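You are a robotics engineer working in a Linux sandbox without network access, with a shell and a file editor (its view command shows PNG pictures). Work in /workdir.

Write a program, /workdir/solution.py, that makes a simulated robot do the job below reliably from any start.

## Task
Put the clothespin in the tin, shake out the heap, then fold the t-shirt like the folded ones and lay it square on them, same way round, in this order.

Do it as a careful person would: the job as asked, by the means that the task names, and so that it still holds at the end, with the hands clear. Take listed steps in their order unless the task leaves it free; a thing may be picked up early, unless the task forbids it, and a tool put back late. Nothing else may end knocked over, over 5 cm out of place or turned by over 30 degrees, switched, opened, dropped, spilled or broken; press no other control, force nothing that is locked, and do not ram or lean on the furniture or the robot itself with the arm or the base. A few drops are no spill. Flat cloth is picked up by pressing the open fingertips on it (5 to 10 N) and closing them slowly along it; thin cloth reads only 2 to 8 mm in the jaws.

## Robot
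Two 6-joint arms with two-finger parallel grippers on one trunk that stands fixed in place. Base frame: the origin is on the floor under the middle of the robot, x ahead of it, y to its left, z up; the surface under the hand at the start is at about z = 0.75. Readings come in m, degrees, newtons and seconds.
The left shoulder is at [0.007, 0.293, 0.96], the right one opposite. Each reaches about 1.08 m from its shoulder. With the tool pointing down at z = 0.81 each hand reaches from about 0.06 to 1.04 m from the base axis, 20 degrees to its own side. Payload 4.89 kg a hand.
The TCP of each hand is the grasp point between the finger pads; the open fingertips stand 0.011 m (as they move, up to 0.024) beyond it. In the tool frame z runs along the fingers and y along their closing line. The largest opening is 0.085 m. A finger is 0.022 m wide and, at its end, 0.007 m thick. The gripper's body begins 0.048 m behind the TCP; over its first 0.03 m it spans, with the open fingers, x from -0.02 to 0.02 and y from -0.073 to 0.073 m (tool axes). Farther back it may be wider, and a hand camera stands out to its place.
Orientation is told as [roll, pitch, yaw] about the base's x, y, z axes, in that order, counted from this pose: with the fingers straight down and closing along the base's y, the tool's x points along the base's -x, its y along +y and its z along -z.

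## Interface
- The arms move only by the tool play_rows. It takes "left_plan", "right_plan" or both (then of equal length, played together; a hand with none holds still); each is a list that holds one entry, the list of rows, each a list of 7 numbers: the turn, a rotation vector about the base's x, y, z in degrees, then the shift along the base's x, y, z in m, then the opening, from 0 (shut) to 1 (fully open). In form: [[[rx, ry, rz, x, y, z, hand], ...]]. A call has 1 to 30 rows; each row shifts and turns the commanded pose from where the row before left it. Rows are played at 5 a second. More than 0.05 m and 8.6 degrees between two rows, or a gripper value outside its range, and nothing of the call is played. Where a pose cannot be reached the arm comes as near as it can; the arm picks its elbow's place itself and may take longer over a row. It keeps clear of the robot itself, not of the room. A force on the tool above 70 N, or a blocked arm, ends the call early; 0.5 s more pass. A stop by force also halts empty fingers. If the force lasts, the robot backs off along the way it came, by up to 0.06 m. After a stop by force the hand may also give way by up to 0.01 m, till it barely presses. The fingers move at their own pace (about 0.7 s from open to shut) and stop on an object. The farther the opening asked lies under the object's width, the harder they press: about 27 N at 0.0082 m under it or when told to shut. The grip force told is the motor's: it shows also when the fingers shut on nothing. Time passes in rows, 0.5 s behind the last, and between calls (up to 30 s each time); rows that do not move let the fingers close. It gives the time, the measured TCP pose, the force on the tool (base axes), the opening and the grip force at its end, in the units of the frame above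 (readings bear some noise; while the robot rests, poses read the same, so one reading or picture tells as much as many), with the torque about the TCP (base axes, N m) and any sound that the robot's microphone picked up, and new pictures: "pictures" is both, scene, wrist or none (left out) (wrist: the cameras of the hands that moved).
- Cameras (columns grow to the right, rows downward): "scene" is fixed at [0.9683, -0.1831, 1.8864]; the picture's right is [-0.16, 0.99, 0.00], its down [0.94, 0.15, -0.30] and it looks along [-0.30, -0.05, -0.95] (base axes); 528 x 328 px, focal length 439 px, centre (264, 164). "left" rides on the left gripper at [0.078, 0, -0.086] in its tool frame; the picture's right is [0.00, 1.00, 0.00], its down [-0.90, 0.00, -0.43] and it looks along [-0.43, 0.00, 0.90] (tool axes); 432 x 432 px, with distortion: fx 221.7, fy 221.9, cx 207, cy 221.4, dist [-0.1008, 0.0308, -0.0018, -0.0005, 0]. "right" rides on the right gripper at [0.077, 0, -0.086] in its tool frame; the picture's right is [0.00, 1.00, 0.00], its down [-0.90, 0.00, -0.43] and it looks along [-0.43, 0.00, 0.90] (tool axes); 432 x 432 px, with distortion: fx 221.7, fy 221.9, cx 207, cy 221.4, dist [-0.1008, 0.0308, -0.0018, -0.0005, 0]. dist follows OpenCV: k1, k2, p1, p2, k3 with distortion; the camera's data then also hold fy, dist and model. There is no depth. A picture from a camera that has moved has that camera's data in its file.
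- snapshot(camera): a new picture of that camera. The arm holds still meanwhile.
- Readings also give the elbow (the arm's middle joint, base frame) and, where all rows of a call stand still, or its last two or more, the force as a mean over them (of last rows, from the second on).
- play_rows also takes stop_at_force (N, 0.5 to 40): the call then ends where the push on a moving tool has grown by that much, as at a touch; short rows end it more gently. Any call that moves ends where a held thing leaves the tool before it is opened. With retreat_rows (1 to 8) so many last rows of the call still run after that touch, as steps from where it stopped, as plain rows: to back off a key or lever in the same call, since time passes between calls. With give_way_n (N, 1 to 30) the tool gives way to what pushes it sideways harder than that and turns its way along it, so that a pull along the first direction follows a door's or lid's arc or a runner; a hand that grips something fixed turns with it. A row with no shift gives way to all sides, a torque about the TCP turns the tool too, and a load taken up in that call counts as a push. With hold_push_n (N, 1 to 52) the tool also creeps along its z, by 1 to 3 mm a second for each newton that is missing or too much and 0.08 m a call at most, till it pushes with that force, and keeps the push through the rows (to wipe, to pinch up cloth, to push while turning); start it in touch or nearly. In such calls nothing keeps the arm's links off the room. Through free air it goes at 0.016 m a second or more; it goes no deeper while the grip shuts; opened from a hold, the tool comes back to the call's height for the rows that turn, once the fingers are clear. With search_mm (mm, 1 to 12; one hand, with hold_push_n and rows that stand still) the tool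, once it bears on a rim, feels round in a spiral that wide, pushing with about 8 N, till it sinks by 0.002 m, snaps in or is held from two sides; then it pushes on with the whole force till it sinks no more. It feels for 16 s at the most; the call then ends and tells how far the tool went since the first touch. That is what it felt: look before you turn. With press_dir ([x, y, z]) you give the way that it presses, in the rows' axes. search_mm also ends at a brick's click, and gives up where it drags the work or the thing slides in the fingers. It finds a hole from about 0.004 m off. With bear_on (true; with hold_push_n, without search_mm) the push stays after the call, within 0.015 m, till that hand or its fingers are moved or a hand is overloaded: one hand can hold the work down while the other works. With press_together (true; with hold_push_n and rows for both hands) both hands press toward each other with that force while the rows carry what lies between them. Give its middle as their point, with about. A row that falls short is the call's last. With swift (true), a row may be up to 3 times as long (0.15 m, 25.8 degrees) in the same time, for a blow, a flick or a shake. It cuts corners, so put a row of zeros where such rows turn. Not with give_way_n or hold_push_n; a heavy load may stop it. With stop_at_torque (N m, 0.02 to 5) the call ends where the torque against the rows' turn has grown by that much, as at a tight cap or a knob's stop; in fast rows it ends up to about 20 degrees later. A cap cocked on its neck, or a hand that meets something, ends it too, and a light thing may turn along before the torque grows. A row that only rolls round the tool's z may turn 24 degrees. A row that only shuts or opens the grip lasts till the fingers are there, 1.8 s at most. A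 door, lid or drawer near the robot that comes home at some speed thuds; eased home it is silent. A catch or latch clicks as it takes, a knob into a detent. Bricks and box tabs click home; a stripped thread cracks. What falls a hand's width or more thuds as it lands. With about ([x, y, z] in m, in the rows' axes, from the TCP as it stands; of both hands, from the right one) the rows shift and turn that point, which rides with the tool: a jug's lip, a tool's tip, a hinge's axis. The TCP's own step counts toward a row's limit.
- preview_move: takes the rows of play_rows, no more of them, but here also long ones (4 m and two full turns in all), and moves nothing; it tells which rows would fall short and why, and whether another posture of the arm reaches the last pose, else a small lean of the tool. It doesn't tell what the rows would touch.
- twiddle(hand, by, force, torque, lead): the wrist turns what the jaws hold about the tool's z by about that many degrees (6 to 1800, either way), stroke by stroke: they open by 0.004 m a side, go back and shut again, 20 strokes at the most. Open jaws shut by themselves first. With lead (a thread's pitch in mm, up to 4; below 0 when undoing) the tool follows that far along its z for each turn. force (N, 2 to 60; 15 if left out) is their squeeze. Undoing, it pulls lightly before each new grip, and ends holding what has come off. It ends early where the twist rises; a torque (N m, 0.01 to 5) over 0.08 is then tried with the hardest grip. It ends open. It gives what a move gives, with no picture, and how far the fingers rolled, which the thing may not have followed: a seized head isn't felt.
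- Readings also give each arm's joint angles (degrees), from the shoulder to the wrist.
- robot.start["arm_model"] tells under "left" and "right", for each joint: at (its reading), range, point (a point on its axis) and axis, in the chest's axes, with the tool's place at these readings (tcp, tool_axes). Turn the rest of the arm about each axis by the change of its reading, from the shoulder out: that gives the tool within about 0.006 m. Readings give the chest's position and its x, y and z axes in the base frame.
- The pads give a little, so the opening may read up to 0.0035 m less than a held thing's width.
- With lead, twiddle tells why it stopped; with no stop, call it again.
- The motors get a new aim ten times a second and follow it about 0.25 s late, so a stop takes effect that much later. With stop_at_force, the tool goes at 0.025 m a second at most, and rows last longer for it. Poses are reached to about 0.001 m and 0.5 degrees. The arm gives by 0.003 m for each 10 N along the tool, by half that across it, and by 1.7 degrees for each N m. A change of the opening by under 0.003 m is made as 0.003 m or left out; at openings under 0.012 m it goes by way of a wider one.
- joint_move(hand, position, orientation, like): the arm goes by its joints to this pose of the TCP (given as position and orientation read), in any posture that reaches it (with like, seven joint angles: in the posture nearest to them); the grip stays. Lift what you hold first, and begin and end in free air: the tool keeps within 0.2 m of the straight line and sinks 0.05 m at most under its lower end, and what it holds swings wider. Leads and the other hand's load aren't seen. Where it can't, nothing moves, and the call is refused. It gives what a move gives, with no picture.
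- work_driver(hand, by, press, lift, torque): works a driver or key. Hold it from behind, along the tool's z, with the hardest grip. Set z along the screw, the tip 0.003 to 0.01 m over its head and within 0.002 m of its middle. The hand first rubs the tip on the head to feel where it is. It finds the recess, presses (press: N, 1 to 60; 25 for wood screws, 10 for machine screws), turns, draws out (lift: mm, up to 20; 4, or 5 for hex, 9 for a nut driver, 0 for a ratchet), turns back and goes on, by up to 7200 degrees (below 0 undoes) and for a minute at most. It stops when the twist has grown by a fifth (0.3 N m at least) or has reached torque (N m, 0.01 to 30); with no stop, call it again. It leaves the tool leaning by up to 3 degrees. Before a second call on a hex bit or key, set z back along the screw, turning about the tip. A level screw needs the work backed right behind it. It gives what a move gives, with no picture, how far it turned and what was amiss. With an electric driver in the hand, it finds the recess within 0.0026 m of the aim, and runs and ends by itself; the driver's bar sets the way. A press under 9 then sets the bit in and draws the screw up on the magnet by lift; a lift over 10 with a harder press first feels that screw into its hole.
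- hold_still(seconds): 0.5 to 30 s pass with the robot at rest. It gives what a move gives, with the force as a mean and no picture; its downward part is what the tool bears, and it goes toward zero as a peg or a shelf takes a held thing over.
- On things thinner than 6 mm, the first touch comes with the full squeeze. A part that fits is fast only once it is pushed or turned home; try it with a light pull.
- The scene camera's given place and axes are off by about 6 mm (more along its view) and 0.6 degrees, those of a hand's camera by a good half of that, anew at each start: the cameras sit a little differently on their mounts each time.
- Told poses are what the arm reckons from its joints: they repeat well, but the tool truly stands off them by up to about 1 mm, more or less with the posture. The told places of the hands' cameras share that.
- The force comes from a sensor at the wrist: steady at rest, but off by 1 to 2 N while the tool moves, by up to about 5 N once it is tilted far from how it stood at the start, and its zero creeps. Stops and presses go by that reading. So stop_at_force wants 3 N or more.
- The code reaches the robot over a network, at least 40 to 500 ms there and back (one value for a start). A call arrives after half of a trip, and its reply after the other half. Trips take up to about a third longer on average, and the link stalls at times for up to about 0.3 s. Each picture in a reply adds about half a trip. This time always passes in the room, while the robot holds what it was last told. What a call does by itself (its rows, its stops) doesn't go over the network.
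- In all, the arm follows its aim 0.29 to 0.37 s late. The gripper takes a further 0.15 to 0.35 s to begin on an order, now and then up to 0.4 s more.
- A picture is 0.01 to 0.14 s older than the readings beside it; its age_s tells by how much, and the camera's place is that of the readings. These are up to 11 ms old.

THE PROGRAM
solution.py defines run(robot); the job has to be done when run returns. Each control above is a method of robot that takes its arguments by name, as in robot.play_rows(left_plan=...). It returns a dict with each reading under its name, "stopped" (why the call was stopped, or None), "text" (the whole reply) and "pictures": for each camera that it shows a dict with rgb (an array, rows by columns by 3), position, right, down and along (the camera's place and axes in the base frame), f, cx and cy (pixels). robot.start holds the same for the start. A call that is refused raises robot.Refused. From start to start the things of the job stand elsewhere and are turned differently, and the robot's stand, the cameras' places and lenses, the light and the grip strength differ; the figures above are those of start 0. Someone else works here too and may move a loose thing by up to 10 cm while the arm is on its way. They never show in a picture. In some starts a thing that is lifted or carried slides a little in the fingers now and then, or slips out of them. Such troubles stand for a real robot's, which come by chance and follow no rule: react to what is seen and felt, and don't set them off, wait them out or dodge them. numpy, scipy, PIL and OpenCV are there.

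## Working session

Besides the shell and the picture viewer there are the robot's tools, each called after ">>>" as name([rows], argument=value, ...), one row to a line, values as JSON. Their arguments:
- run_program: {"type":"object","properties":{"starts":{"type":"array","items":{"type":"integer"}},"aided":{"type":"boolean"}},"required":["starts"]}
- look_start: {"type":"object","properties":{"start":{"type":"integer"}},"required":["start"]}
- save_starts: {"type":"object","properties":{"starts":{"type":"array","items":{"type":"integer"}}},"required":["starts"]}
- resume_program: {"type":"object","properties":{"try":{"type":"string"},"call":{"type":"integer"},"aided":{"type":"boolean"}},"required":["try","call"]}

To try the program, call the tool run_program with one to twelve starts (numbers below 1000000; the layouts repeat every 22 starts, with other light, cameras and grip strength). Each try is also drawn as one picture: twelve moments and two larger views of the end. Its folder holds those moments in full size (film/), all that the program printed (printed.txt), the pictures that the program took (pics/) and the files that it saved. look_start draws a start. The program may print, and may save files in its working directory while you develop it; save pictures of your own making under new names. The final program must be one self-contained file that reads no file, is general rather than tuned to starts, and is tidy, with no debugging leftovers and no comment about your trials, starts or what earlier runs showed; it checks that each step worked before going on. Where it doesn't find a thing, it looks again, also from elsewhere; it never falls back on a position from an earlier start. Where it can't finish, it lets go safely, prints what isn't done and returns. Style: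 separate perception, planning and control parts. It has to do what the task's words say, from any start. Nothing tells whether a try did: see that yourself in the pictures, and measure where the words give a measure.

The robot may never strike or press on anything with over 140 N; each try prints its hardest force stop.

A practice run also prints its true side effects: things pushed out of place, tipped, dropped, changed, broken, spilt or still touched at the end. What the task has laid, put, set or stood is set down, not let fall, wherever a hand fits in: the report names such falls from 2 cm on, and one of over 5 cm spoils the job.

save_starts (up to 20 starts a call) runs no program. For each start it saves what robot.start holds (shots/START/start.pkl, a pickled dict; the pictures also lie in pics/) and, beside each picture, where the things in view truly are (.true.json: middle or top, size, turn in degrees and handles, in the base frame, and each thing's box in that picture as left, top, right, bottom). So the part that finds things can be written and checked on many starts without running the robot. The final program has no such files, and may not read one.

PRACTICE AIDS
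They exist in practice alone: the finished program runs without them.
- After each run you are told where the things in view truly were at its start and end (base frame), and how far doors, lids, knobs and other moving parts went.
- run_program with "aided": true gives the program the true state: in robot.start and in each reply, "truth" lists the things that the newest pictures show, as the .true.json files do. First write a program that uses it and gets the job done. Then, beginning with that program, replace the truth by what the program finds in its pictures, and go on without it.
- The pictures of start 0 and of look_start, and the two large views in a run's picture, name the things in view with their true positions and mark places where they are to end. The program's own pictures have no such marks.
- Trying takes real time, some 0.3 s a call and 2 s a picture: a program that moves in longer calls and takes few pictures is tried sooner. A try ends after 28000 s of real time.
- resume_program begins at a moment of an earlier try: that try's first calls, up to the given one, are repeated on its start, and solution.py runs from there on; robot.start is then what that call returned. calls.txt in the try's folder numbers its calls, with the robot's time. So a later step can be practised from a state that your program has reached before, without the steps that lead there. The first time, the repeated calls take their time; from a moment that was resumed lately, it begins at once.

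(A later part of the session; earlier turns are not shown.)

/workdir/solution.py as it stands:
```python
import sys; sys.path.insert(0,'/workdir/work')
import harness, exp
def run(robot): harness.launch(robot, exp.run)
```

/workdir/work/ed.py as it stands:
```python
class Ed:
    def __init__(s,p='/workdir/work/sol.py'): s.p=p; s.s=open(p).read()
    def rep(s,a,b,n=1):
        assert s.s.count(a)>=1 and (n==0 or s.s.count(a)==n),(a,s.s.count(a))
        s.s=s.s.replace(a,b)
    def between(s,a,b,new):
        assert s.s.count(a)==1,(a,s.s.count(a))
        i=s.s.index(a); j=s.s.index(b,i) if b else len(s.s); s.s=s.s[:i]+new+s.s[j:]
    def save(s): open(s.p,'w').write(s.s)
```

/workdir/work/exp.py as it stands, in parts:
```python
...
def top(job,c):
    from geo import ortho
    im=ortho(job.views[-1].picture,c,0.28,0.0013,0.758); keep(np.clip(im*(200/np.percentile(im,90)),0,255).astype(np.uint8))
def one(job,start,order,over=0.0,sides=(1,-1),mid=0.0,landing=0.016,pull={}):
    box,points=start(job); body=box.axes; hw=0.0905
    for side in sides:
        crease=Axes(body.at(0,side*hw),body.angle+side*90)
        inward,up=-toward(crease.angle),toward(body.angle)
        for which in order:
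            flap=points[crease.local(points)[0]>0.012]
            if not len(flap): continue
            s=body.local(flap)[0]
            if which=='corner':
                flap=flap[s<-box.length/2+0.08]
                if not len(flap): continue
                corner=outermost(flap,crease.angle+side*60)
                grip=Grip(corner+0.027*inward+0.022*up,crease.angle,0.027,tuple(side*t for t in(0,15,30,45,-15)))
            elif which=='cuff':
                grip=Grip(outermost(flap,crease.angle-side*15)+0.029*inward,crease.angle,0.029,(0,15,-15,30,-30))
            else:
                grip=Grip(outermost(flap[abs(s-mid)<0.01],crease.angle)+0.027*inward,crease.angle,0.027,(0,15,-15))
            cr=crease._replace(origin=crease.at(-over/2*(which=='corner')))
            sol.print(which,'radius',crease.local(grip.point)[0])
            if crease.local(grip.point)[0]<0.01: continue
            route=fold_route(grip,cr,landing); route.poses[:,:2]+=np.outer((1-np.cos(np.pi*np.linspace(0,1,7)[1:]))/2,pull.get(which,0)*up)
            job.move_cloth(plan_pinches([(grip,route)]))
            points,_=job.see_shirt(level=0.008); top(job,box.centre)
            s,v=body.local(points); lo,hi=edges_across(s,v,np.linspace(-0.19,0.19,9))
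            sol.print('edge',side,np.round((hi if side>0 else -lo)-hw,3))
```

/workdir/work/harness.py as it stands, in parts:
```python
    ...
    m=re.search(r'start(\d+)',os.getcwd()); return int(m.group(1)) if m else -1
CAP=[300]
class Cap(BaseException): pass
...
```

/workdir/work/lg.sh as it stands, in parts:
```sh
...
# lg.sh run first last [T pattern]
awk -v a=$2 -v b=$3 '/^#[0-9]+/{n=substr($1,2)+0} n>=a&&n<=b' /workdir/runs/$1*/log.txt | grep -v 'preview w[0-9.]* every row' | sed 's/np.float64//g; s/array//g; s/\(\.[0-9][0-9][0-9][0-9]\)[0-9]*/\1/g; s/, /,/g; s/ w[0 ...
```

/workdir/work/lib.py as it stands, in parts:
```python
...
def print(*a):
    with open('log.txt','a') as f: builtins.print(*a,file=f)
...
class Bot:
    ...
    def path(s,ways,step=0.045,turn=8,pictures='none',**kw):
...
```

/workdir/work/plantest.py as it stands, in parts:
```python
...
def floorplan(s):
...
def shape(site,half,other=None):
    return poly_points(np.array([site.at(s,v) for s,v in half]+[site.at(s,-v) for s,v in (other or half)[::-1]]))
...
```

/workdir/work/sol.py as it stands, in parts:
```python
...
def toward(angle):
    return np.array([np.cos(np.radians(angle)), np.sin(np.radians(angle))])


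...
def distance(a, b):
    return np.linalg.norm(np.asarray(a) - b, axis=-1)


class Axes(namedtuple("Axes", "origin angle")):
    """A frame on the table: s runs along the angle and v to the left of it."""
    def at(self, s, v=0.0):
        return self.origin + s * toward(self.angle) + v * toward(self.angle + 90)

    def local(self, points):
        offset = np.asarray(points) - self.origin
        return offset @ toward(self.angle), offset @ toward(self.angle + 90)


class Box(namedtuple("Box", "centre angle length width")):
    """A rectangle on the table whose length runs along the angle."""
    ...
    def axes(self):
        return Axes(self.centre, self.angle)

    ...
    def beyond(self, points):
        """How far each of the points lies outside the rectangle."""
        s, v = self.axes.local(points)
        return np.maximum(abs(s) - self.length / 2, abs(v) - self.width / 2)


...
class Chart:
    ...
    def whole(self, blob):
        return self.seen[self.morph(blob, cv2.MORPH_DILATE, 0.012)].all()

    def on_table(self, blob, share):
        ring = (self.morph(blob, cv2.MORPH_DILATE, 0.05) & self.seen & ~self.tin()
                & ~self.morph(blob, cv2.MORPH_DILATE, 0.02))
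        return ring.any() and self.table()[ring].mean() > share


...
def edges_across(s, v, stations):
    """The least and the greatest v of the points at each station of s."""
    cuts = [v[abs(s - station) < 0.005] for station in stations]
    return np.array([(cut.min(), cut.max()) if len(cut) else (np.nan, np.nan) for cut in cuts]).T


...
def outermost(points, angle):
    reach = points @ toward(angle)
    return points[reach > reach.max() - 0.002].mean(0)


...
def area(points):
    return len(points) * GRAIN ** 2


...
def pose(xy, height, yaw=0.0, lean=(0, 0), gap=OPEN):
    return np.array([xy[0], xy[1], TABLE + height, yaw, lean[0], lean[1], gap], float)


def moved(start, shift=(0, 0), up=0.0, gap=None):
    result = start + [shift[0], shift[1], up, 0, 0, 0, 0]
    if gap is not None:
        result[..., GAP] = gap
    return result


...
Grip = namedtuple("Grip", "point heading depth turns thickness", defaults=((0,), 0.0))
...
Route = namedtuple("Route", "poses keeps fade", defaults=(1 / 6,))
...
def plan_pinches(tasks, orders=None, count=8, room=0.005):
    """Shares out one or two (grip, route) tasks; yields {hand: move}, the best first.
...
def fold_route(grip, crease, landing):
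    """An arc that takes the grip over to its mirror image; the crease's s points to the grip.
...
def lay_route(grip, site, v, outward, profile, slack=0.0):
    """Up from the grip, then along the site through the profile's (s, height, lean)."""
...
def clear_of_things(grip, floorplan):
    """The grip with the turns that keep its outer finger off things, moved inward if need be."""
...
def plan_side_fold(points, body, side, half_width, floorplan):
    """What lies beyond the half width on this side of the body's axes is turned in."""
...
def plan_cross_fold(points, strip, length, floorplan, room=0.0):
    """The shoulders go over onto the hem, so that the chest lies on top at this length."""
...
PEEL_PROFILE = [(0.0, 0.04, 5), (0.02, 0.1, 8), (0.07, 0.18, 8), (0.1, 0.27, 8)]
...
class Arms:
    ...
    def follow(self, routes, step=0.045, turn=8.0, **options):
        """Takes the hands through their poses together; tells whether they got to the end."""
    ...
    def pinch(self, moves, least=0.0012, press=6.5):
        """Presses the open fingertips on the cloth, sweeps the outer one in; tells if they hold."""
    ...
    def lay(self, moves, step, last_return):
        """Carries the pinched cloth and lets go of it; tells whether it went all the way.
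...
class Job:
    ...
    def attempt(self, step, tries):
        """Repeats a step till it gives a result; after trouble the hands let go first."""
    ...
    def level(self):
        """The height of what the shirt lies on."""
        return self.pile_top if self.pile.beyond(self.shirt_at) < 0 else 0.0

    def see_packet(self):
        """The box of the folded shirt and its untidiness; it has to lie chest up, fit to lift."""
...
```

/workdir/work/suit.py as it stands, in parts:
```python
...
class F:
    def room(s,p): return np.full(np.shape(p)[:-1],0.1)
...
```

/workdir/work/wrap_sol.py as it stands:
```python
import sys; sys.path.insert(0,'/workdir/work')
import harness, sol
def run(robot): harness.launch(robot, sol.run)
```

>>> resume_program(try="054_start306", call=91)

```text
start 306: the program ran to its end; ended at 225 s after 25 calls; force stops 0; side effects: none; picture: runs/057_start306/film.png
truly, at the start (base frame, m): clothespin middle [0.441, 0.399, 0.758], turned -19.0 degrees; peg tin top [0.664, 0.12, 0.754], turned -93.0 degrees; blue t-shirt middle [0.402, 0.773, 0.782], its own corners (two of the hem, then the upper outer ends) [[0.413, 0.695, 0.751], [0.399, 0.766, 0.751], [0.495, 0.831, 0.751], [0.33, 0.712, 0.751]], the middle of its top edge [0.417, 0.859, 0.755], 21% lying open; folded t-shirt middle [0.447, 0.009, 0.781], turned -83.0 degrees; folded t-shirt middle [0.449, 0.004, 0.76], turned -86.0 degrees; tin middle [0.664, 0.12, 0.767], turned -93.0 degrees
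truly, at the end (base frame, m): clothespin middle [0.669, 0.12, 0.762], turned -93.0 degrees; peg tin top [0.664, 0.12, 0.754], turned -93.0 degrees; blue t-shirt middle [0.599, 0.389, 0.759], its own corners (two of the hem, then the upper outer ends) [[0.484, 0.182, 0.752], [0.387, 0.465, 0.757], [0.696, 0.477, 0.759], [0.7, 0.444, 0.768]], the middle of its top edge [0.763, 0.47, 0.752], 54% lying open; glue bottle collar middle [0.88, -0.345, 0.9], turned -128.0 degrees; folded t-shirt middle [0.447, 0.009, 0.781], turned -83.0 degrees; folded t-shirt middle [0.449, 0.004, 0.76], turned -86.0 degrees; glue bottle middle [0.88, -0.345, 0.827], turned -128.0 degrees
```

>>> resume_program(try="054_start306", call=91)

```text
start 306: the program ran to its end; ended at 254 s after 47 calls; force stops 0; side effects: none; picture: runs/058_start306/film.png
truly, at the start (base frame, m): clothespin middle [0.441, 0.399, 0.758], turned -19.0 degrees; peg tin top [0.664, 0.12, 0.754], turned -93.0 degrees; blue t-shirt middle [0.402, 0.773, 0.782], its own corners (two of the hem, then the upper outer ends) [[0.413, 0.695, 0.751], [0.399, 0.766, 0.751], [0.495, 0.831, 0.751], [0.33, 0.712, 0.751]], the middle of its top edge [0.417, 0.859, 0.755], 21% lying open; folded t-shirt middle [0.447, 0.009, 0.781], turned -83.0 degrees; folded t-shirt middle [0.449, 0.004, 0.76], turned -86.0 degrees; tin middle [0.664, 0.12, 0.767], turned -93.0 degrees
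truly, at the end (base frame, m): clothespin middle [0.651, 0.154, 0.762], turned -91.0 degrees; peg tin top [0.643, 0.152, 0.754], turned -89.0 degrees; blue t-shirt middle [0.57, 0.358, 0.758], its own corners (two of the hem, then the upper outer ends) [[0.38, 0.254, 0.778], [0.35, 0.345, 0.764], [0.641, 0.463, 0.772], [0.7, 0.213, 0.754]], the middle of its top edge [0.751, 0.446, 0.752], 61% lying open; glue bottle collar middle [0.88, -0.345, 0.9], turned -128.0 degrees; folded t-shirt middle [0.447, 0.009, 0.781], turned -83.0 degrees; folded t-shirt middle [0.449, 0.004, 0.76], turned -86.0 degrees; glue bottle middle [0.88, -0.345, 0.827], turned -128.0 degrees
```

```bash
cd /workdir && cat > work/st.py <<'E'
import sys,glob,cv2,numpy as np
ims=[cv2.imread(glob.glob('/workdir/runs/'+a+'*')[0]+'/shots.png') for a in sys.argv[1:]]
w=max(i.shape[1] for i in ims); im=np.vstack([np.pad(i,((0,0),(0,w-i.shape[1]),(0,0))) for i in ims]); k=min(1,1400/w)
cv2.imwrite('/workdir/work/o.png',cv2.resize(im,None,fx=k,fy=k,interpolation=cv2.INTER_AREA))
for a in sys.argv[1:]: print(''.join(l[:200] for l in open(glob.glob('/workdir/runs/'+a+'*')[0]+'/log.txt') if l.startswith('  *') or 'Error' in l))
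E
python3 work/st.py 057 058
```

```text
  * variant one(job,f306,('cuff','corner'),pull={'cuff':0.035})
  * cuff radius 0.0705884494136032
  * edge 1 [-0.043  0.055  0.036  0.012 -0.011 -0.028 -0.02  -0.012 -0.003]
  * corner radius 0.006823643511461937
  * cuff radius 0.10137705295489326
  * edge -1 [-0.002  0.049  0.013 -0.011 -0.01  -0.009 -0.007 -0.002 -0.002]
  * corner radius -0.008113601499388622

  * variant one(job,f306,('corner','cuff'),over=0.016,pull={'corner':-0.012,'cuff':0.01})
  * corner radius 0.03844942046948103
  * edge 1 [-0.022 -0.018  0.001  0.018  0.064  0.081  0.092  0.057 -0.006]
  * cuff radius 0.060188070196925285
  * edge 1 [-0.021 -0.011  0.001  0.    -0.     0.002 -0.    -0.005 -0.009]
  * corner radius 0.03799316781458043
  * edge -1 [-0.005 -0.004  0.008  0.03   0.088  0.13   0.102  0.045 -0.032]
  * cuff radius 0.09877303717616308
  * edge -1 [-0.005 -0.003  0.009  0.03   0.079  0.096  0.096  0.046 -0.032]
```

View /workdir/work/o.png

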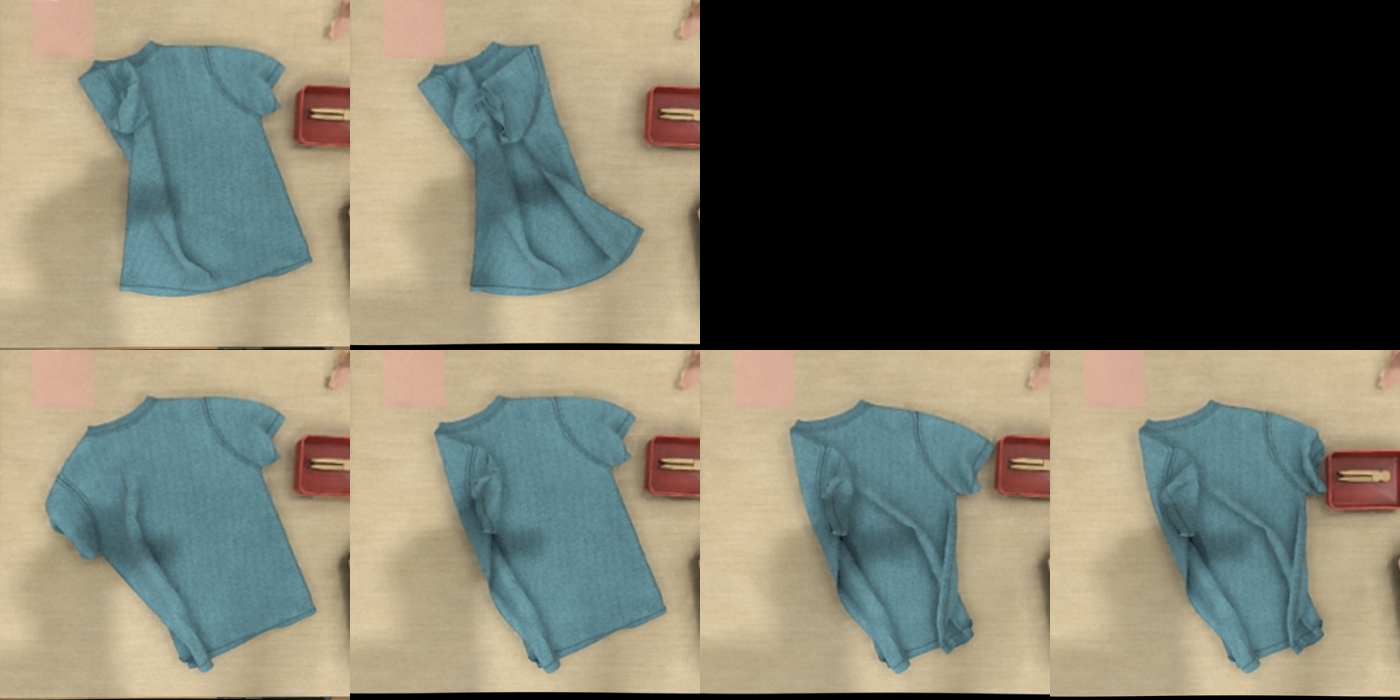

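```bash
cd /workdir && python3 - <<'E'
s=open('work/exp.py').read()
s=s.replace("""            route=fold_route(grip,cr,landing);""","""            grip=clear_of_things(grip,job.floorplan); route=fold_route(grip,cr,landing);""")
open('work/exp.py','w').write(s)
E
printf "one(job,f306,('corner','cuff'),over=0.012,pull={'corner':0.012,'cuff':-0.005})\none(job,f306,('cuff','corner'),pull={'cuff':-0.02})\n" > work/queue.txt
```

```text
(no output)
```

>>> resume_program(try="054_start306", call=91)

```text
start 306: the program ran to its end; ended at 257 s after 47 calls; force stops 0; side effects: none; picture: runs/059_start306/film.png
truly, at the start (base frame, m): clothespin middle [0.441, 0.399, 0.758], turned -19.0 degrees; peg tin top [0.664, 0.12, 0.754], turned -93.0 degrees; blue t-shirt middle [0.402, 0.773, 0.782], its own corners (two of the hem, then the upper outer ends) [[0.413, 0.695, 0.751], [0.399, 0.766, 0.751], [0.495, 0.831, 0.751], [0.33, 0.712, 0.751]], the middle of its top edge [0.417, 0.859, 0.755], 21% lying open; folded t-shirt middle [0.447, 0.009, 0.781], turned -83.0 degrees; folded t-shirt middle [0.449, 0.004, 0.76], turned -86.0 degrees; tin middle [0.664, 0.12, 0.767], turned -93.0 degrees
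truly, at the end (base frame, m): clothespin middle [0.669, 0.12, 0.762], turned -93.0 degrees; peg tin top [0.664, 0.12, 0.754], turned -93.0 degrees; blue t-shirt middle [0.578, 0.373, 0.757], its own corners (two of the hem, then the upper outer ends) [[0.407, 0.261, 0.771], [0.397, 0.312, 0.774], [0.655, 0.466, 0.774], [0.643, 0.411, 0.757]], the middle of its top edge [0.762, 0.454, 0.752], 56% lying open; glue bottle collar middle [0.88, -0.345, 0.9], turned -128.0 degrees; folded t-shirt middle [0.447, 0.009, 0.781], turned -83.0 degrees; folded t-shirt middle [0.449, 0.004, 0.76], turned -86.0 degrees; glue bottle middle [0.88, -0.345, 0.827], turned -128.0 degrees
```

>>> resume_program(try="054_start306", call=91)

```text
start 306: the program ran to its end; ended at 254 s after 47 calls; force stops 0; side effects: none; picture: runs/060_start306/film.png
truly, at the start (base frame, m): clothespin middle [0.441, 0.399, 0.758], turned -19.0 degrees; peg tin top [0.664, 0.12, 0.754], turned -93.0 degrees; blue t-shirt middle [0.402, 0.773, 0.782], its own corners (two of the hem, then the upper outer ends) [[0.413, 0.695, 0.751], [0.399, 0.766, 0.751], [0.495, 0.831, 0.751], [0.33, 0.712, 0.751]], the middle of its top edge [0.417, 0.859, 0.755], 21% lying open; folded t-shirt middle [0.447, 0.009, 0.781], turned -83.0 degrees; folded t-shirt middle [0.449, 0.004, 0.76], turned -86.0 degrees; tin middle [0.664, 0.12, 0.767], turned -93.0 degrees
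truly, at the end (base frame, m): clothespin middle [0.669, 0.12, 0.762], turned -93.0 degrees; peg tin top [0.664, 0.12, 0.754], turned -93.0 degrees; blue t-shirt middle [0.577, 0.381, 0.758], its own corners (two of the hem, then the upper outer ends) [[0.404, 0.254, 0.777], [0.366, 0.335, 0.774], [0.64, 0.449, 0.773], [0.653, 0.412, 0.779]], the middle of its top edge [0.757, 0.473, 0.752], 55% lying open; glue bottle collar middle [0.88, -0.345, 0.9], turned -128.0 degrees; folded t-shirt middle [0.447, 0.009, 0.781], turned -83.0 degrees; folded t-shirt middle [0.449, 0.004, 0.76], turned -86.0 degrees; glue bottle middle [0.88, -0.345, 0.827], turned -128.0 degrees
```

```bash
cd /workdir && python3 work/st.py 059 060
```

```text
  * variant one(job,f306,('corner','cuff'),over=0.012,pull={'corner':0.012,'cuff':-0.005})
  * corner radius 0.03854450944365646
  * edge 1 [-0.021 -0.01   0.001  0.008  0.02   0.065  0.092  0.086  0.019]
  * cuff radius 0.06009760378869488
  * edge 1 [-0.021 -0.009  0.002  0.008  0.005  0.003  0.    -0.005 -0.009]
  * corner radius 0.036169967831414206
  * edge -1 [ 0.001  0.014  0.017  0.029  0.042  0.105  0.124  0.077 -0.011]
  * cuff radius 0.10105606112048934
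  * edge -1 [ 0.002  0.014  0.021  0.025  0.021  0.014  0.007  0.003 -0.008]

  * variant one(job,f306,('cuff','corner'),pull={'cuff':-0.02})
  * cuff radius 0.07070348330981255
  * edge 1 [ 0.065  0.039  0.026  0.015  0.006 -0.002 -0.008 -0.015 -0.02 ]
  * corner radius 0.03023604911579198
  * edge 1 [-0.003  0.002  0.006  0.005  0.002 -0.004 -0.009 -0.015 -0.02 ]
  * cuff radius 0.10135316438535878
  * edge -1 [ 0.067  0.049  0.038  0.025  0.012  0.001 -0.008 -0.012 -0.019]
  * corner radius 0.03812023748339792
  * edge -1 [ 0.007  0.007  0.009  0.008  0.009  0.002 -0.008 -0.012 -0.018]
```

View /workdir/work/o.png

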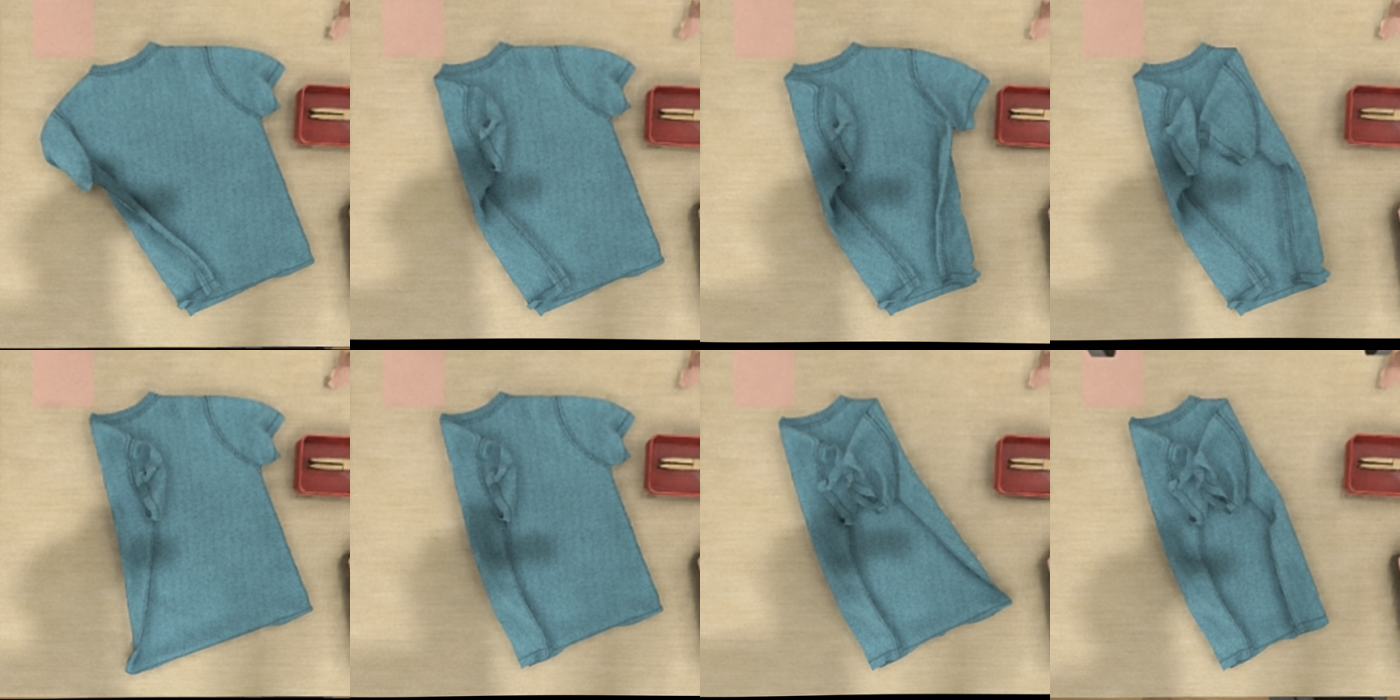

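```bash
cd /workdir && cat > work/e1.py <<'E'
import sys; sys.path.insert(0,'/workdir/work')
from ed import Ed
e=Ed()
e.between("def fold_route(","def lay_route(",'''def fold_route(grip, crease, landing, drift=0.0):
    """An arc that takes the grip over to its mirror image; the crease's s points to the grip.

    The arc's top is flat and low, so that the sleeves cannot swing out under the cloth. It ends
    by the drift along the crease. An edge too short to be turned over is drawn in to the crease.
    """
    out, along = crease.local(grip.point)
    radius = max(out, (out + grip.depth + 0.004) / 2)
    shares = np.linspace(0, 1, 7)[1:]
    poses = [pose(crease.at(out - 2 * radius * way, along + drift * way),
                  0.004 + (landing - 0.004) * t + min(0.75 * radius * np.sin(np.pi * t), 0.068),
                  grip.heading, 30 * t * toward(crease.angle), 0)
             for t, way in zip(shares, (1 - np.cos(np.pi * shares)) / 2)]
    return Route(np.array(poses), 1 - 2 * shares)


''')
e.between("def plan_side_fold(","def plan_cross_fold(",'''def plan_side_fold(points, body, side, half_width, floorplan):
    """What lies beyond the half width on this side of the body's axes is turned in.

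    A lone hand takes the cuff first, and a little toward the hem, lest it drag the corner.
    """
    crease = Axes(body.at(0, side * half_width), body.angle + side * 90)
    flap = points[crease.local(points)[0] > 0.012]
    corner, cuff, tip = (outermost(flap, crease.angle + side * turn) for turn in (60, -15, 0))

    def at_hem(spot):
        return body.local(spot)[0] < body.local(points)[0].min() + 0.04

    def task(spot, wider=0.0, drift=0.0):
        turns = tuple(side * turn for turn in (0, 15, -15, 30, 45 if at_hem(spot) else -30))
        point = Axes(spot, body.angle).at(0.022 * at_hem(spot), -side * 0.028)
        grip = clear_of_things(Grip(point, crease.angle, 0.028, turns), floorplan)
        return grip, fold_route(grip, Axes(crease.at(wider), crease.angle), 0.016, side * drift)

    corner_out, cuff_out = crease.local([corner, cuff])[0] > 0.04
    if corner_out and cuff_out and distance(corner, cuff) > 0.18:
        yield from plan_pinches([task(corner), task(cuff)])
        yield from plan_pinches([task(cuff, 0.005, 0.018)])
    elif corner_out and at_hem(corner):
        yield from plan_pinches([task(corner, -0.004)])
    else:
        yield from plan_pinches([task(cuff if cuff_out else tip)])


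''')
e.save()
E
python3 work/e1.py; cat >> work/exp.py <<'E'
def sides(job,start,lone=False,pre=None):
    if pre: one(job,start,**pre)
    box,points=start(job) if not pre else (Box(np.array([0.576,0.369]),21.39,0.411,0.318),None)
    if lone:
        o=sol.plan_pinches; sol.plan_pinches=lambda tasks,*a,**k: o(tasks,*a,**k) if len(tasks)==1 else iter(())
    oo=job.see_shirt
    def see(*a,**k):
        r=oo(*a,**k); top(job,box.centre); s,v=box.axes.local(r[0]); lo,hi=edges_across(s,v,np.linspace(-0.19,0.19,9))
        sol.print('edges',np.round(hi,3),np.round(-lo,3)); return r
    job.see_shirt=see
    for side in (1,-1): job.attempt(functools.partial(job.fold_side,box,side),5)
    job.see_shirt=oo; job.box=box
def rest(job):
    job.attempt(functools.partial(job.fold_across,job.box),3); job.see_packet(); top(job,job.shirt_at)
E
printf "(sides(job,f306,True),rest(job))\n(sides(job,f306,pre=dict(order=('corner','cuff'),over=0.012,pull={'corner':0.012,'cuff':-0.005})),rest(job))\n" > work/queue.txt
```

```text
(no output)
```

>>> resume_program(try="054_start306", call=91)

```text
start 306: the program ran to its end; ended at 268 s after 65 calls; force stops 0; side effects: none; picture: runs/061_start306/film.png
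truly, at the start (base frame, m): clothespin middle [0.441, 0.399, 0.758], turned -19.0 degrees; peg tin top [0.664, 0.12, 0.754], turned -93.0 degrees; blue t-shirt middle [0.402, 0.773, 0.782], its own corners (two of the hem, then the upper outer ends) [[0.413, 0.695, 0.751], [0.399, 0.766, 0.751], [0.495, 0.831, 0.751], [0.33, 0.712, 0.751]], the middle of its top edge [0.417, 0.859, 0.755], 21% lying open; folded t-shirt middle [0.447, 0.009, 0.781], turned -83.0 degrees; folded t-shirt middle [0.449, 0.004, 0.76], turned -86.0 degrees; tin middle [0.664, 0.12, 0.767], turned -93.0 degrees
truly, at the end (base frame, m): clothespin middle [0.669, 0.12, 0.762], turned -93.0 degrees; peg tin top [0.664, 0.12, 0.754], turned -93.0 degrees; blue t-shirt middle [0.58, 0.371, 0.758], its own corners (two of the hem, then the upper outer ends) [[0.393, 0.258, 0.78], [0.369, 0.324, 0.777], [0.647, 0.464, 0.771], [0.656, 0.408, 0.759]], the middle of its top edge [0.764, 0.454, 0.752], 54% lying open; glue nozzle middle [0.88, -0.345, 0.919], turned to 120.0 degrees (shut 0.0, open 120.0); glue bottle collar middle [0.88, -0.345, 0.9], turned -128.0 degrees; folded t-shirt middle [0.447, 0.009, 0.781], turned -83.0 degrees; folded t-shirt middle [0.449, 0.004, 0.76], turned -86.0 degrees; glue bottle middle [0.88, -0.345, 0.827], turned -128.0 degrees
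truly, parts that move: glue nozzle turns from 0 (shut) to 120 (open) degrees: 120 at the start, 120 to 120 on the way, 120 at the end
```

>>> resume_program(try="054_start306", call=91)

```text
start 306: the program ran to its end; ended at 296 s after 80 calls; force stops 0; side effects: none; picture: runs/062_start306/film.png
truly, at the start (base frame, m): clothespin middle [0.441, 0.399, 0.758], turned -19.0 degrees; peg tin top [0.664, 0.12, 0.754], turned -93.0 degrees; blue t-shirt middle [0.402, 0.773, 0.782], its own corners (two of the hem, then the upper outer ends) [[0.413, 0.695, 0.751], [0.399, 0.766, 0.751], [0.495, 0.831, 0.751], [0.33, 0.712, 0.751]], the middle of its top edge [0.417, 0.859, 0.755], 21% lying open; folded t-shirt middle [0.447, 0.009, 0.781], turned -83.0 degrees; folded t-shirt middle [0.449, 0.004, 0.76], turned -86.0 degrees; tin middle [0.664, 0.12, 0.767], turned -93.0 degrees
truly, at the end (base frame, m): clothespin middle [0.669, 0.12, 0.762], turned -93.0 degrees; peg tin top [0.664, 0.12, 0.754], turned -93.0 degrees; blue t-shirt middle [0.439, 0.322, 0.765], its own corners (two of the hem, then the upper outer ends) [[0.4, 0.242, 0.759], [0.385, 0.308, 0.763], [0.446, 0.356, 0.758], [0.436, 0.315, 0.762]], the middle of its top edge [0.33, 0.276, 0.752], 30% lying open; tin middle [0.664, 0.12, 0.767], turned -93.0 degrees; glue bottle collar middle [0.88, -0.345, 0.9], turned -128.0 degrees; folded t-shirt middle [0.447, 0.009, 0.781], turned -83.0 degrees; folded t-shirt middle [0.449, 0.004, 0.76], turned -86.0 degrees; glue bottle middle [0.88, -0.345, 0.827], turned -128.0 degrees
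```

```bash
cd /workdir && python3 - <<'E'
s=open('work/st.py').read()
s=s.replace("w=max(","ims=[i[:,k:k+432*5] for i in ims for k in range(0,i.shape[1],432*5)]\nw=max(")
open('work/st.py','w').write(s)
E
python3 work/st.py 061 062 | sed 's/np.float64//g; s/array//g'
```

```text
  * variant (sides(job,f306,True),rest(job))
  * edges [0.16  0.157 0.156 0.158 0.159 0.182 0.186 0.187 0.117] [0.155 0.157 0.157 0.158 0.157 0.194 0.223 0.189 0.092]
  * bulge 0.09151217448420473
  * edges [0.156 0.129 0.121 0.109 0.1   0.091 0.084 0.078 0.073] [0.155 0.156 0.156 0.157 0.156 0.194 0.223 0.189 0.092]
  * bulge 0.05058954181954234
  * edges [0.079 0.087 0.089 0.089 0.088 0.088 0.084 0.078 0.074] [0.153 0.155 0.156 0.157 0.157 0.194 0.223 0.191 0.089]
  * bulge -0.004230189530014625
  * edges [0.08  0.087 0.089 0.088 0.089 0.089 0.084 0.078 0.073] [0.153 0.155 0.155 0.157 0.157 0.194 0.221 0.192 0.09 ]
  * bulge 0.11826533816803775
  * edges [0.079 0.087 0.089 0.088 0.088 0.089 0.084 0.078 0.073] [0.15  0.137 0.13  0.122 0.114 0.107 0.1   0.098 0.09 ]
  * bulge 0.05010052521686101
  * edges [0.078 0.086 0.089 0.089 0.088 0.088 0.085 0.079 0.075] [0.094 0.099 0.102 0.103 0.103 0.103 0.101 0.097 0.09 ]
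  * bulge 0.010480553473727935
  * strip Box(centre=([0.577, 0.361]), angle=(20.364041354870405), length=(0.42150744530036777), width=(0.18854748859541642)) 0.9642755598802029
  * trouble: the hands do not reach the cloth
  * strip Box(centre=([0.576, 0.36 ]), angle=(20.363931420425942), length=(0.42202930703912234), width=(0.18821912988367517)) 0.9639702223957556
  * trouble: the hands do not reach the cloth
  * strip Box(centre=([0.577, 0.361]), angle=(20.30759085863379), length=(0.4214618701369434), width=(0.18874211541504196)) 0.9622539869198318
  * trouble: the hands do not reach the cloth

  * variant (sides(job,f306,pre=dict(order=('corner','cuff'),over=0.012,pull={'corner':0.012,'cuff':-0.005})),rest(job))
  * corner radius 0.038449420469480904
  * edge 1 [-0.023 -0.012 -0.003  0.018  0.036  0.078  0.096  0.086  0.013]
  * cuff radius 0.06325401010832173
  * edge 1 [-0.023 -0.01  -0.002  0.004  0.002 -0.002 -0.006 -0.011 -0.017]
  * corner radius 0.03439715059069475
  * edge -1 [ 0.008  0.017  0.026  0.031  0.046  0.104  0.126  0.074 -0.009]
  * cuff radius 0.10370355787273283
  * edge -1 [ 0.01   0.017  0.022  0.018  0.011  0.003 -0.005 -0.012 -0.02 ]
  * edges [0.069 0.081 0.09  0.099 0.1   0.095 0.091 0.087 0.077] [0.101 0.108 0.112 0.109 0.102 0.095 0.087 0.079 0.071]
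  * bulge 0.005592039473491114
  * edges [0.069 0.081 0.091 0.099 0.1   0.095 0.092 0.087 0.078] [0.101 0.108 0.113 0.109 0.102 0.095 0.086 0.079 0.071]
  * bulge 0.017839106948963387
  * edges [0.069 0.08  0.091 0.099 0.1   0.095 0.091 0.087 0.078] [0.098 0.099 0.085 0.091 0.095 0.091 0.085 0.079 0.071]
  * bulge 0.004440863192169048
  * strip Box(centre=([0.574, 0.371]), angle=(21.845014431901898), length=(0.4189694747304451), width=(0.1804960662327002)) 0.9767351550812823
  * packet Box(centre=([0.434, 0.311]), angle=(-153.43963850940844), length=(0.21667218603873523), width=(0.19790912553588552)) 0.9631447956173181 0.0097061190252689
```

View /workdir/work/o.png

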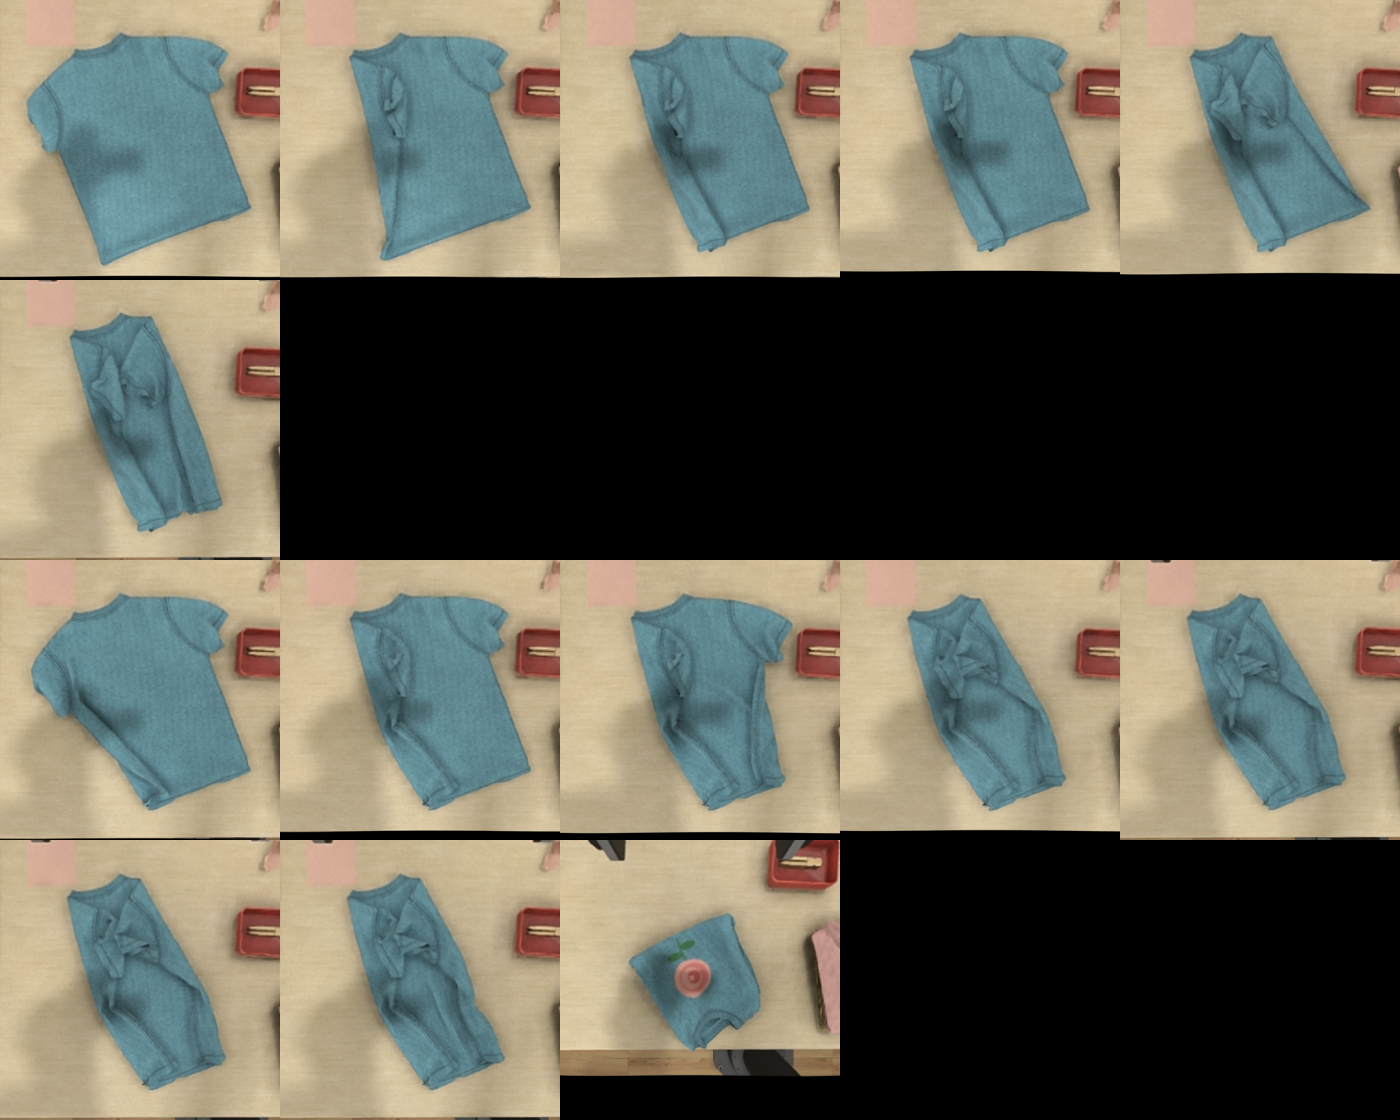

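```bash
cd /workdir && cat > work/e1.py <<'E'
import sys,re; sys.path.insert(0,'/workdir/work')
from ed import Ed
e=Ed()
e.rep("            if flaw > 1.05 or not self.level():","            if flaw > 1.3 or not self.level():")
e.rep('''            print("packet", packet, area(points) / packet.length / packet.width,
                  np.percentile(packet.beyond(points), 99.9), flaw)
''','''            print("packet", packet, area(points) / packet.length / packet.width, np.percentile(packet.beyond(points), 99.9), flaw)
''')
e.s=re.sub(r'(?m)^( *print\("(?:area|body|bulge|strip|packet|pile|misfit|trouble:)".*)$',r'\1  # dbg',e.s)
e.save()
E
python3 work/e1.py; cat > work/build.py <<'E'
import ast,re,collections
s=''.join(l for l in open('/workdir/work/sol.py') if not l.rstrip().endswith('# dbg'))
open('/workdir/work/final.py','w').write(s)
for i,l in enumerate(s.split('\n')):
    if len(l)>100: print(i+1,len(l),l)
t=ast.parse(s); words=collections.Counter(re.findall(r'\w+',s))
for n in ast.walk(t):
    if isinstance(n,(ast.FunctionDef,ast.ClassDef)) and words[n.name]<2 and not n.name.startswith('__'): print('unused',n.name)
    if isinstance(n,ast.Name) and isinstance(n.ctx,ast.Store) and words[n.id]<2: print('unused',n.id,n.lineno)
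    if isinstance(n,ast.FunctionDef):
        loads={m.id for m in ast.walk(n) if isinstance(m,ast.Name) and isinstance(m.ctx,ast.Load)}
        for m in ast.walk(n):
            if isinstance(m,ast.Name) and isinstance(m.ctx,ast.Store) and m.id not in loads and m.id!='_': print('unused local',m.id,m.lineno)
            if isinstance(m,ast.arg) and m.arg not in loads and m.arg!='self': print('unused arg',m.arg,m.lineno)
print(len(s.split('\n')),'lines; prints:',re.findall(r'print\(.*',s))
E
python3 work/build.py
```

```text
219 102                 and chart.whole(blob) and chart.on_table(blob, 0.25 if at_tin[blob].any() else 0.55)):
375 101     """The packet's worst flaw in size, fullness or what sticks out; 1 is the most a neat one has."""
674 102         rooms = [floorplan.room(sites.at(s, side * v)) for s, v in spread.fingers for side in (1, -1)]
714 101     choices = sorted(((turn / 25) ** 2 + (lean / 25) ** 2 + 2 * (1 - slant), turn, lean, flip, slant)
1022 101     """A hand and the poses in which its open fingers push the pile's side till it is at the goal."""
1248 102                                        for up in (0.015, 0.005, 0)] for hand, move in empty.items()}):
1597 101         arrived = self.arms.pinch(moves, 0.003) and self.arms.lay(moves, 0.03, len(PEEL_PROFILE) + 1)
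unused run
1645 lines; prints: ['print(view, points):', 'print(view, points) is not None', 'print(view, points)', 'print(f"Not done: {name} ({trouble}).")', 'print(f"Not done: {shirt}.")']
```

```bash
cd /workdir && cat > work/e1.py <<'E'
import sys,re; sys.path.insert(0,'/workdir/work')
from ed import Ed
e=Ed()
e.rep('''        if at_tin[blob].any():
            wooden = box.length > 0.052 and 0 < red < 0.21 and blue < -0.095 and light > -1.2
        else:
            wooden = box.length > 0.06 and 0 < red < 0.125 and blue < -0.04 and light > -0.85
        if (wooden and blue > -0.22 and box.length < 0.11 and 0.011 < box.width < 0.04
                and chart.whole(blob) and chart.on_table(blob, 0.25 if at_tin[blob].any() else 0.55)):
''','''        touches = at_tin[blob].any()
        if touches:
            wooden = box.length > 0.052 and 0 < red < 0.21 and blue < -0.095 and light > -1.2
        else:
            wooden = box.length > 0.06 and 0 < red < 0.125 and blue < -0.04 and light > -0.85
        if (wooden and blue > -0.22 and box.length < 0.11 and 0.011 < box.width < 0.04
                and chart.whole(blob) and chart.on_table(blob, 0.25 if touches else 0.55)):
''')
e.rep('''"""The packet's worst flaw in size, fullness or what sticks out; 1 is the most a neat one has."""''','''"""The packet's worst flaw in size, fullness or what sticks out; a neat one has 1 at most."""''')
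e.rep('''        rooms = [floorplan.room(sites.at(s, side * v)) for s, v in spread.fingers for side in (1, -1)]
''','''        rooms = [floorplan.room(sites.at(s, side * v))
                 for s, v in spread.fingers for side in (1, -1)]
''')
e.rep('''    choices = sorted(((turn / 25) ** 2 + (lean / 25) ** 2 + 2 * (1 - slant), turn, lean, flip, slant)''','''    choices = sorted(((turn ** 2 + lean ** 2) / 25 ** 2 + 2 * (1 - slant), turn, lean, flip, slant)''')
e.rep('''"""A hand and the poses in which its open fingers push the pile's side till it is at the goal."""''','''"""A hand and the poses in which its open fingers push the pile by its side to the goal."""''')
e.rep('''            if not self.follow({hand: [moved(move.touch, inward[hand], up)
                                       for up in (0.015, 0.005, 0)] for hand, move in empty.items()}):
''','''            descents = {hand: [moved(move.touch, inward[hand], up) for up in (0.015, 0.005, 0)]
                        for hand, move in empty.items()}
            if not self.follow(descents):
''')
e.rep('''        arrived = self.arms.pinch(moves, 0.003) and self.arms.lay(moves, 0.03, len(PEEL_PROFILE) + 1)
''','''        arms = self.arms
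        arrived = arms.pinch(moves, 0.003) and arms.lay(moves, 0.03, len(PEEL_PROFILE) + 1)
''')
e.save()
E
python3 work/e1.py; python3 work/build.py; sed -i 's/^CAP=\[300\]/CAP=[270]/' work/harness.py; cp work/wrap_sol.py solution.py; python3 -c "
for s in (308,309,325,326,328,329,331,309+22,287): print(s,s%22)"
```

```text
unused run
1649 lines; prints: ['print(view, points):', 'print(view, points) is not None', 'print(view, points)', 'print(f"Not done: {name} ({trouble}).")', 'print(f"Not done: {shirt}.")']
308 0
309 1
325 17
326 18
328 20
329 21
331 1
331 1
287 1
```

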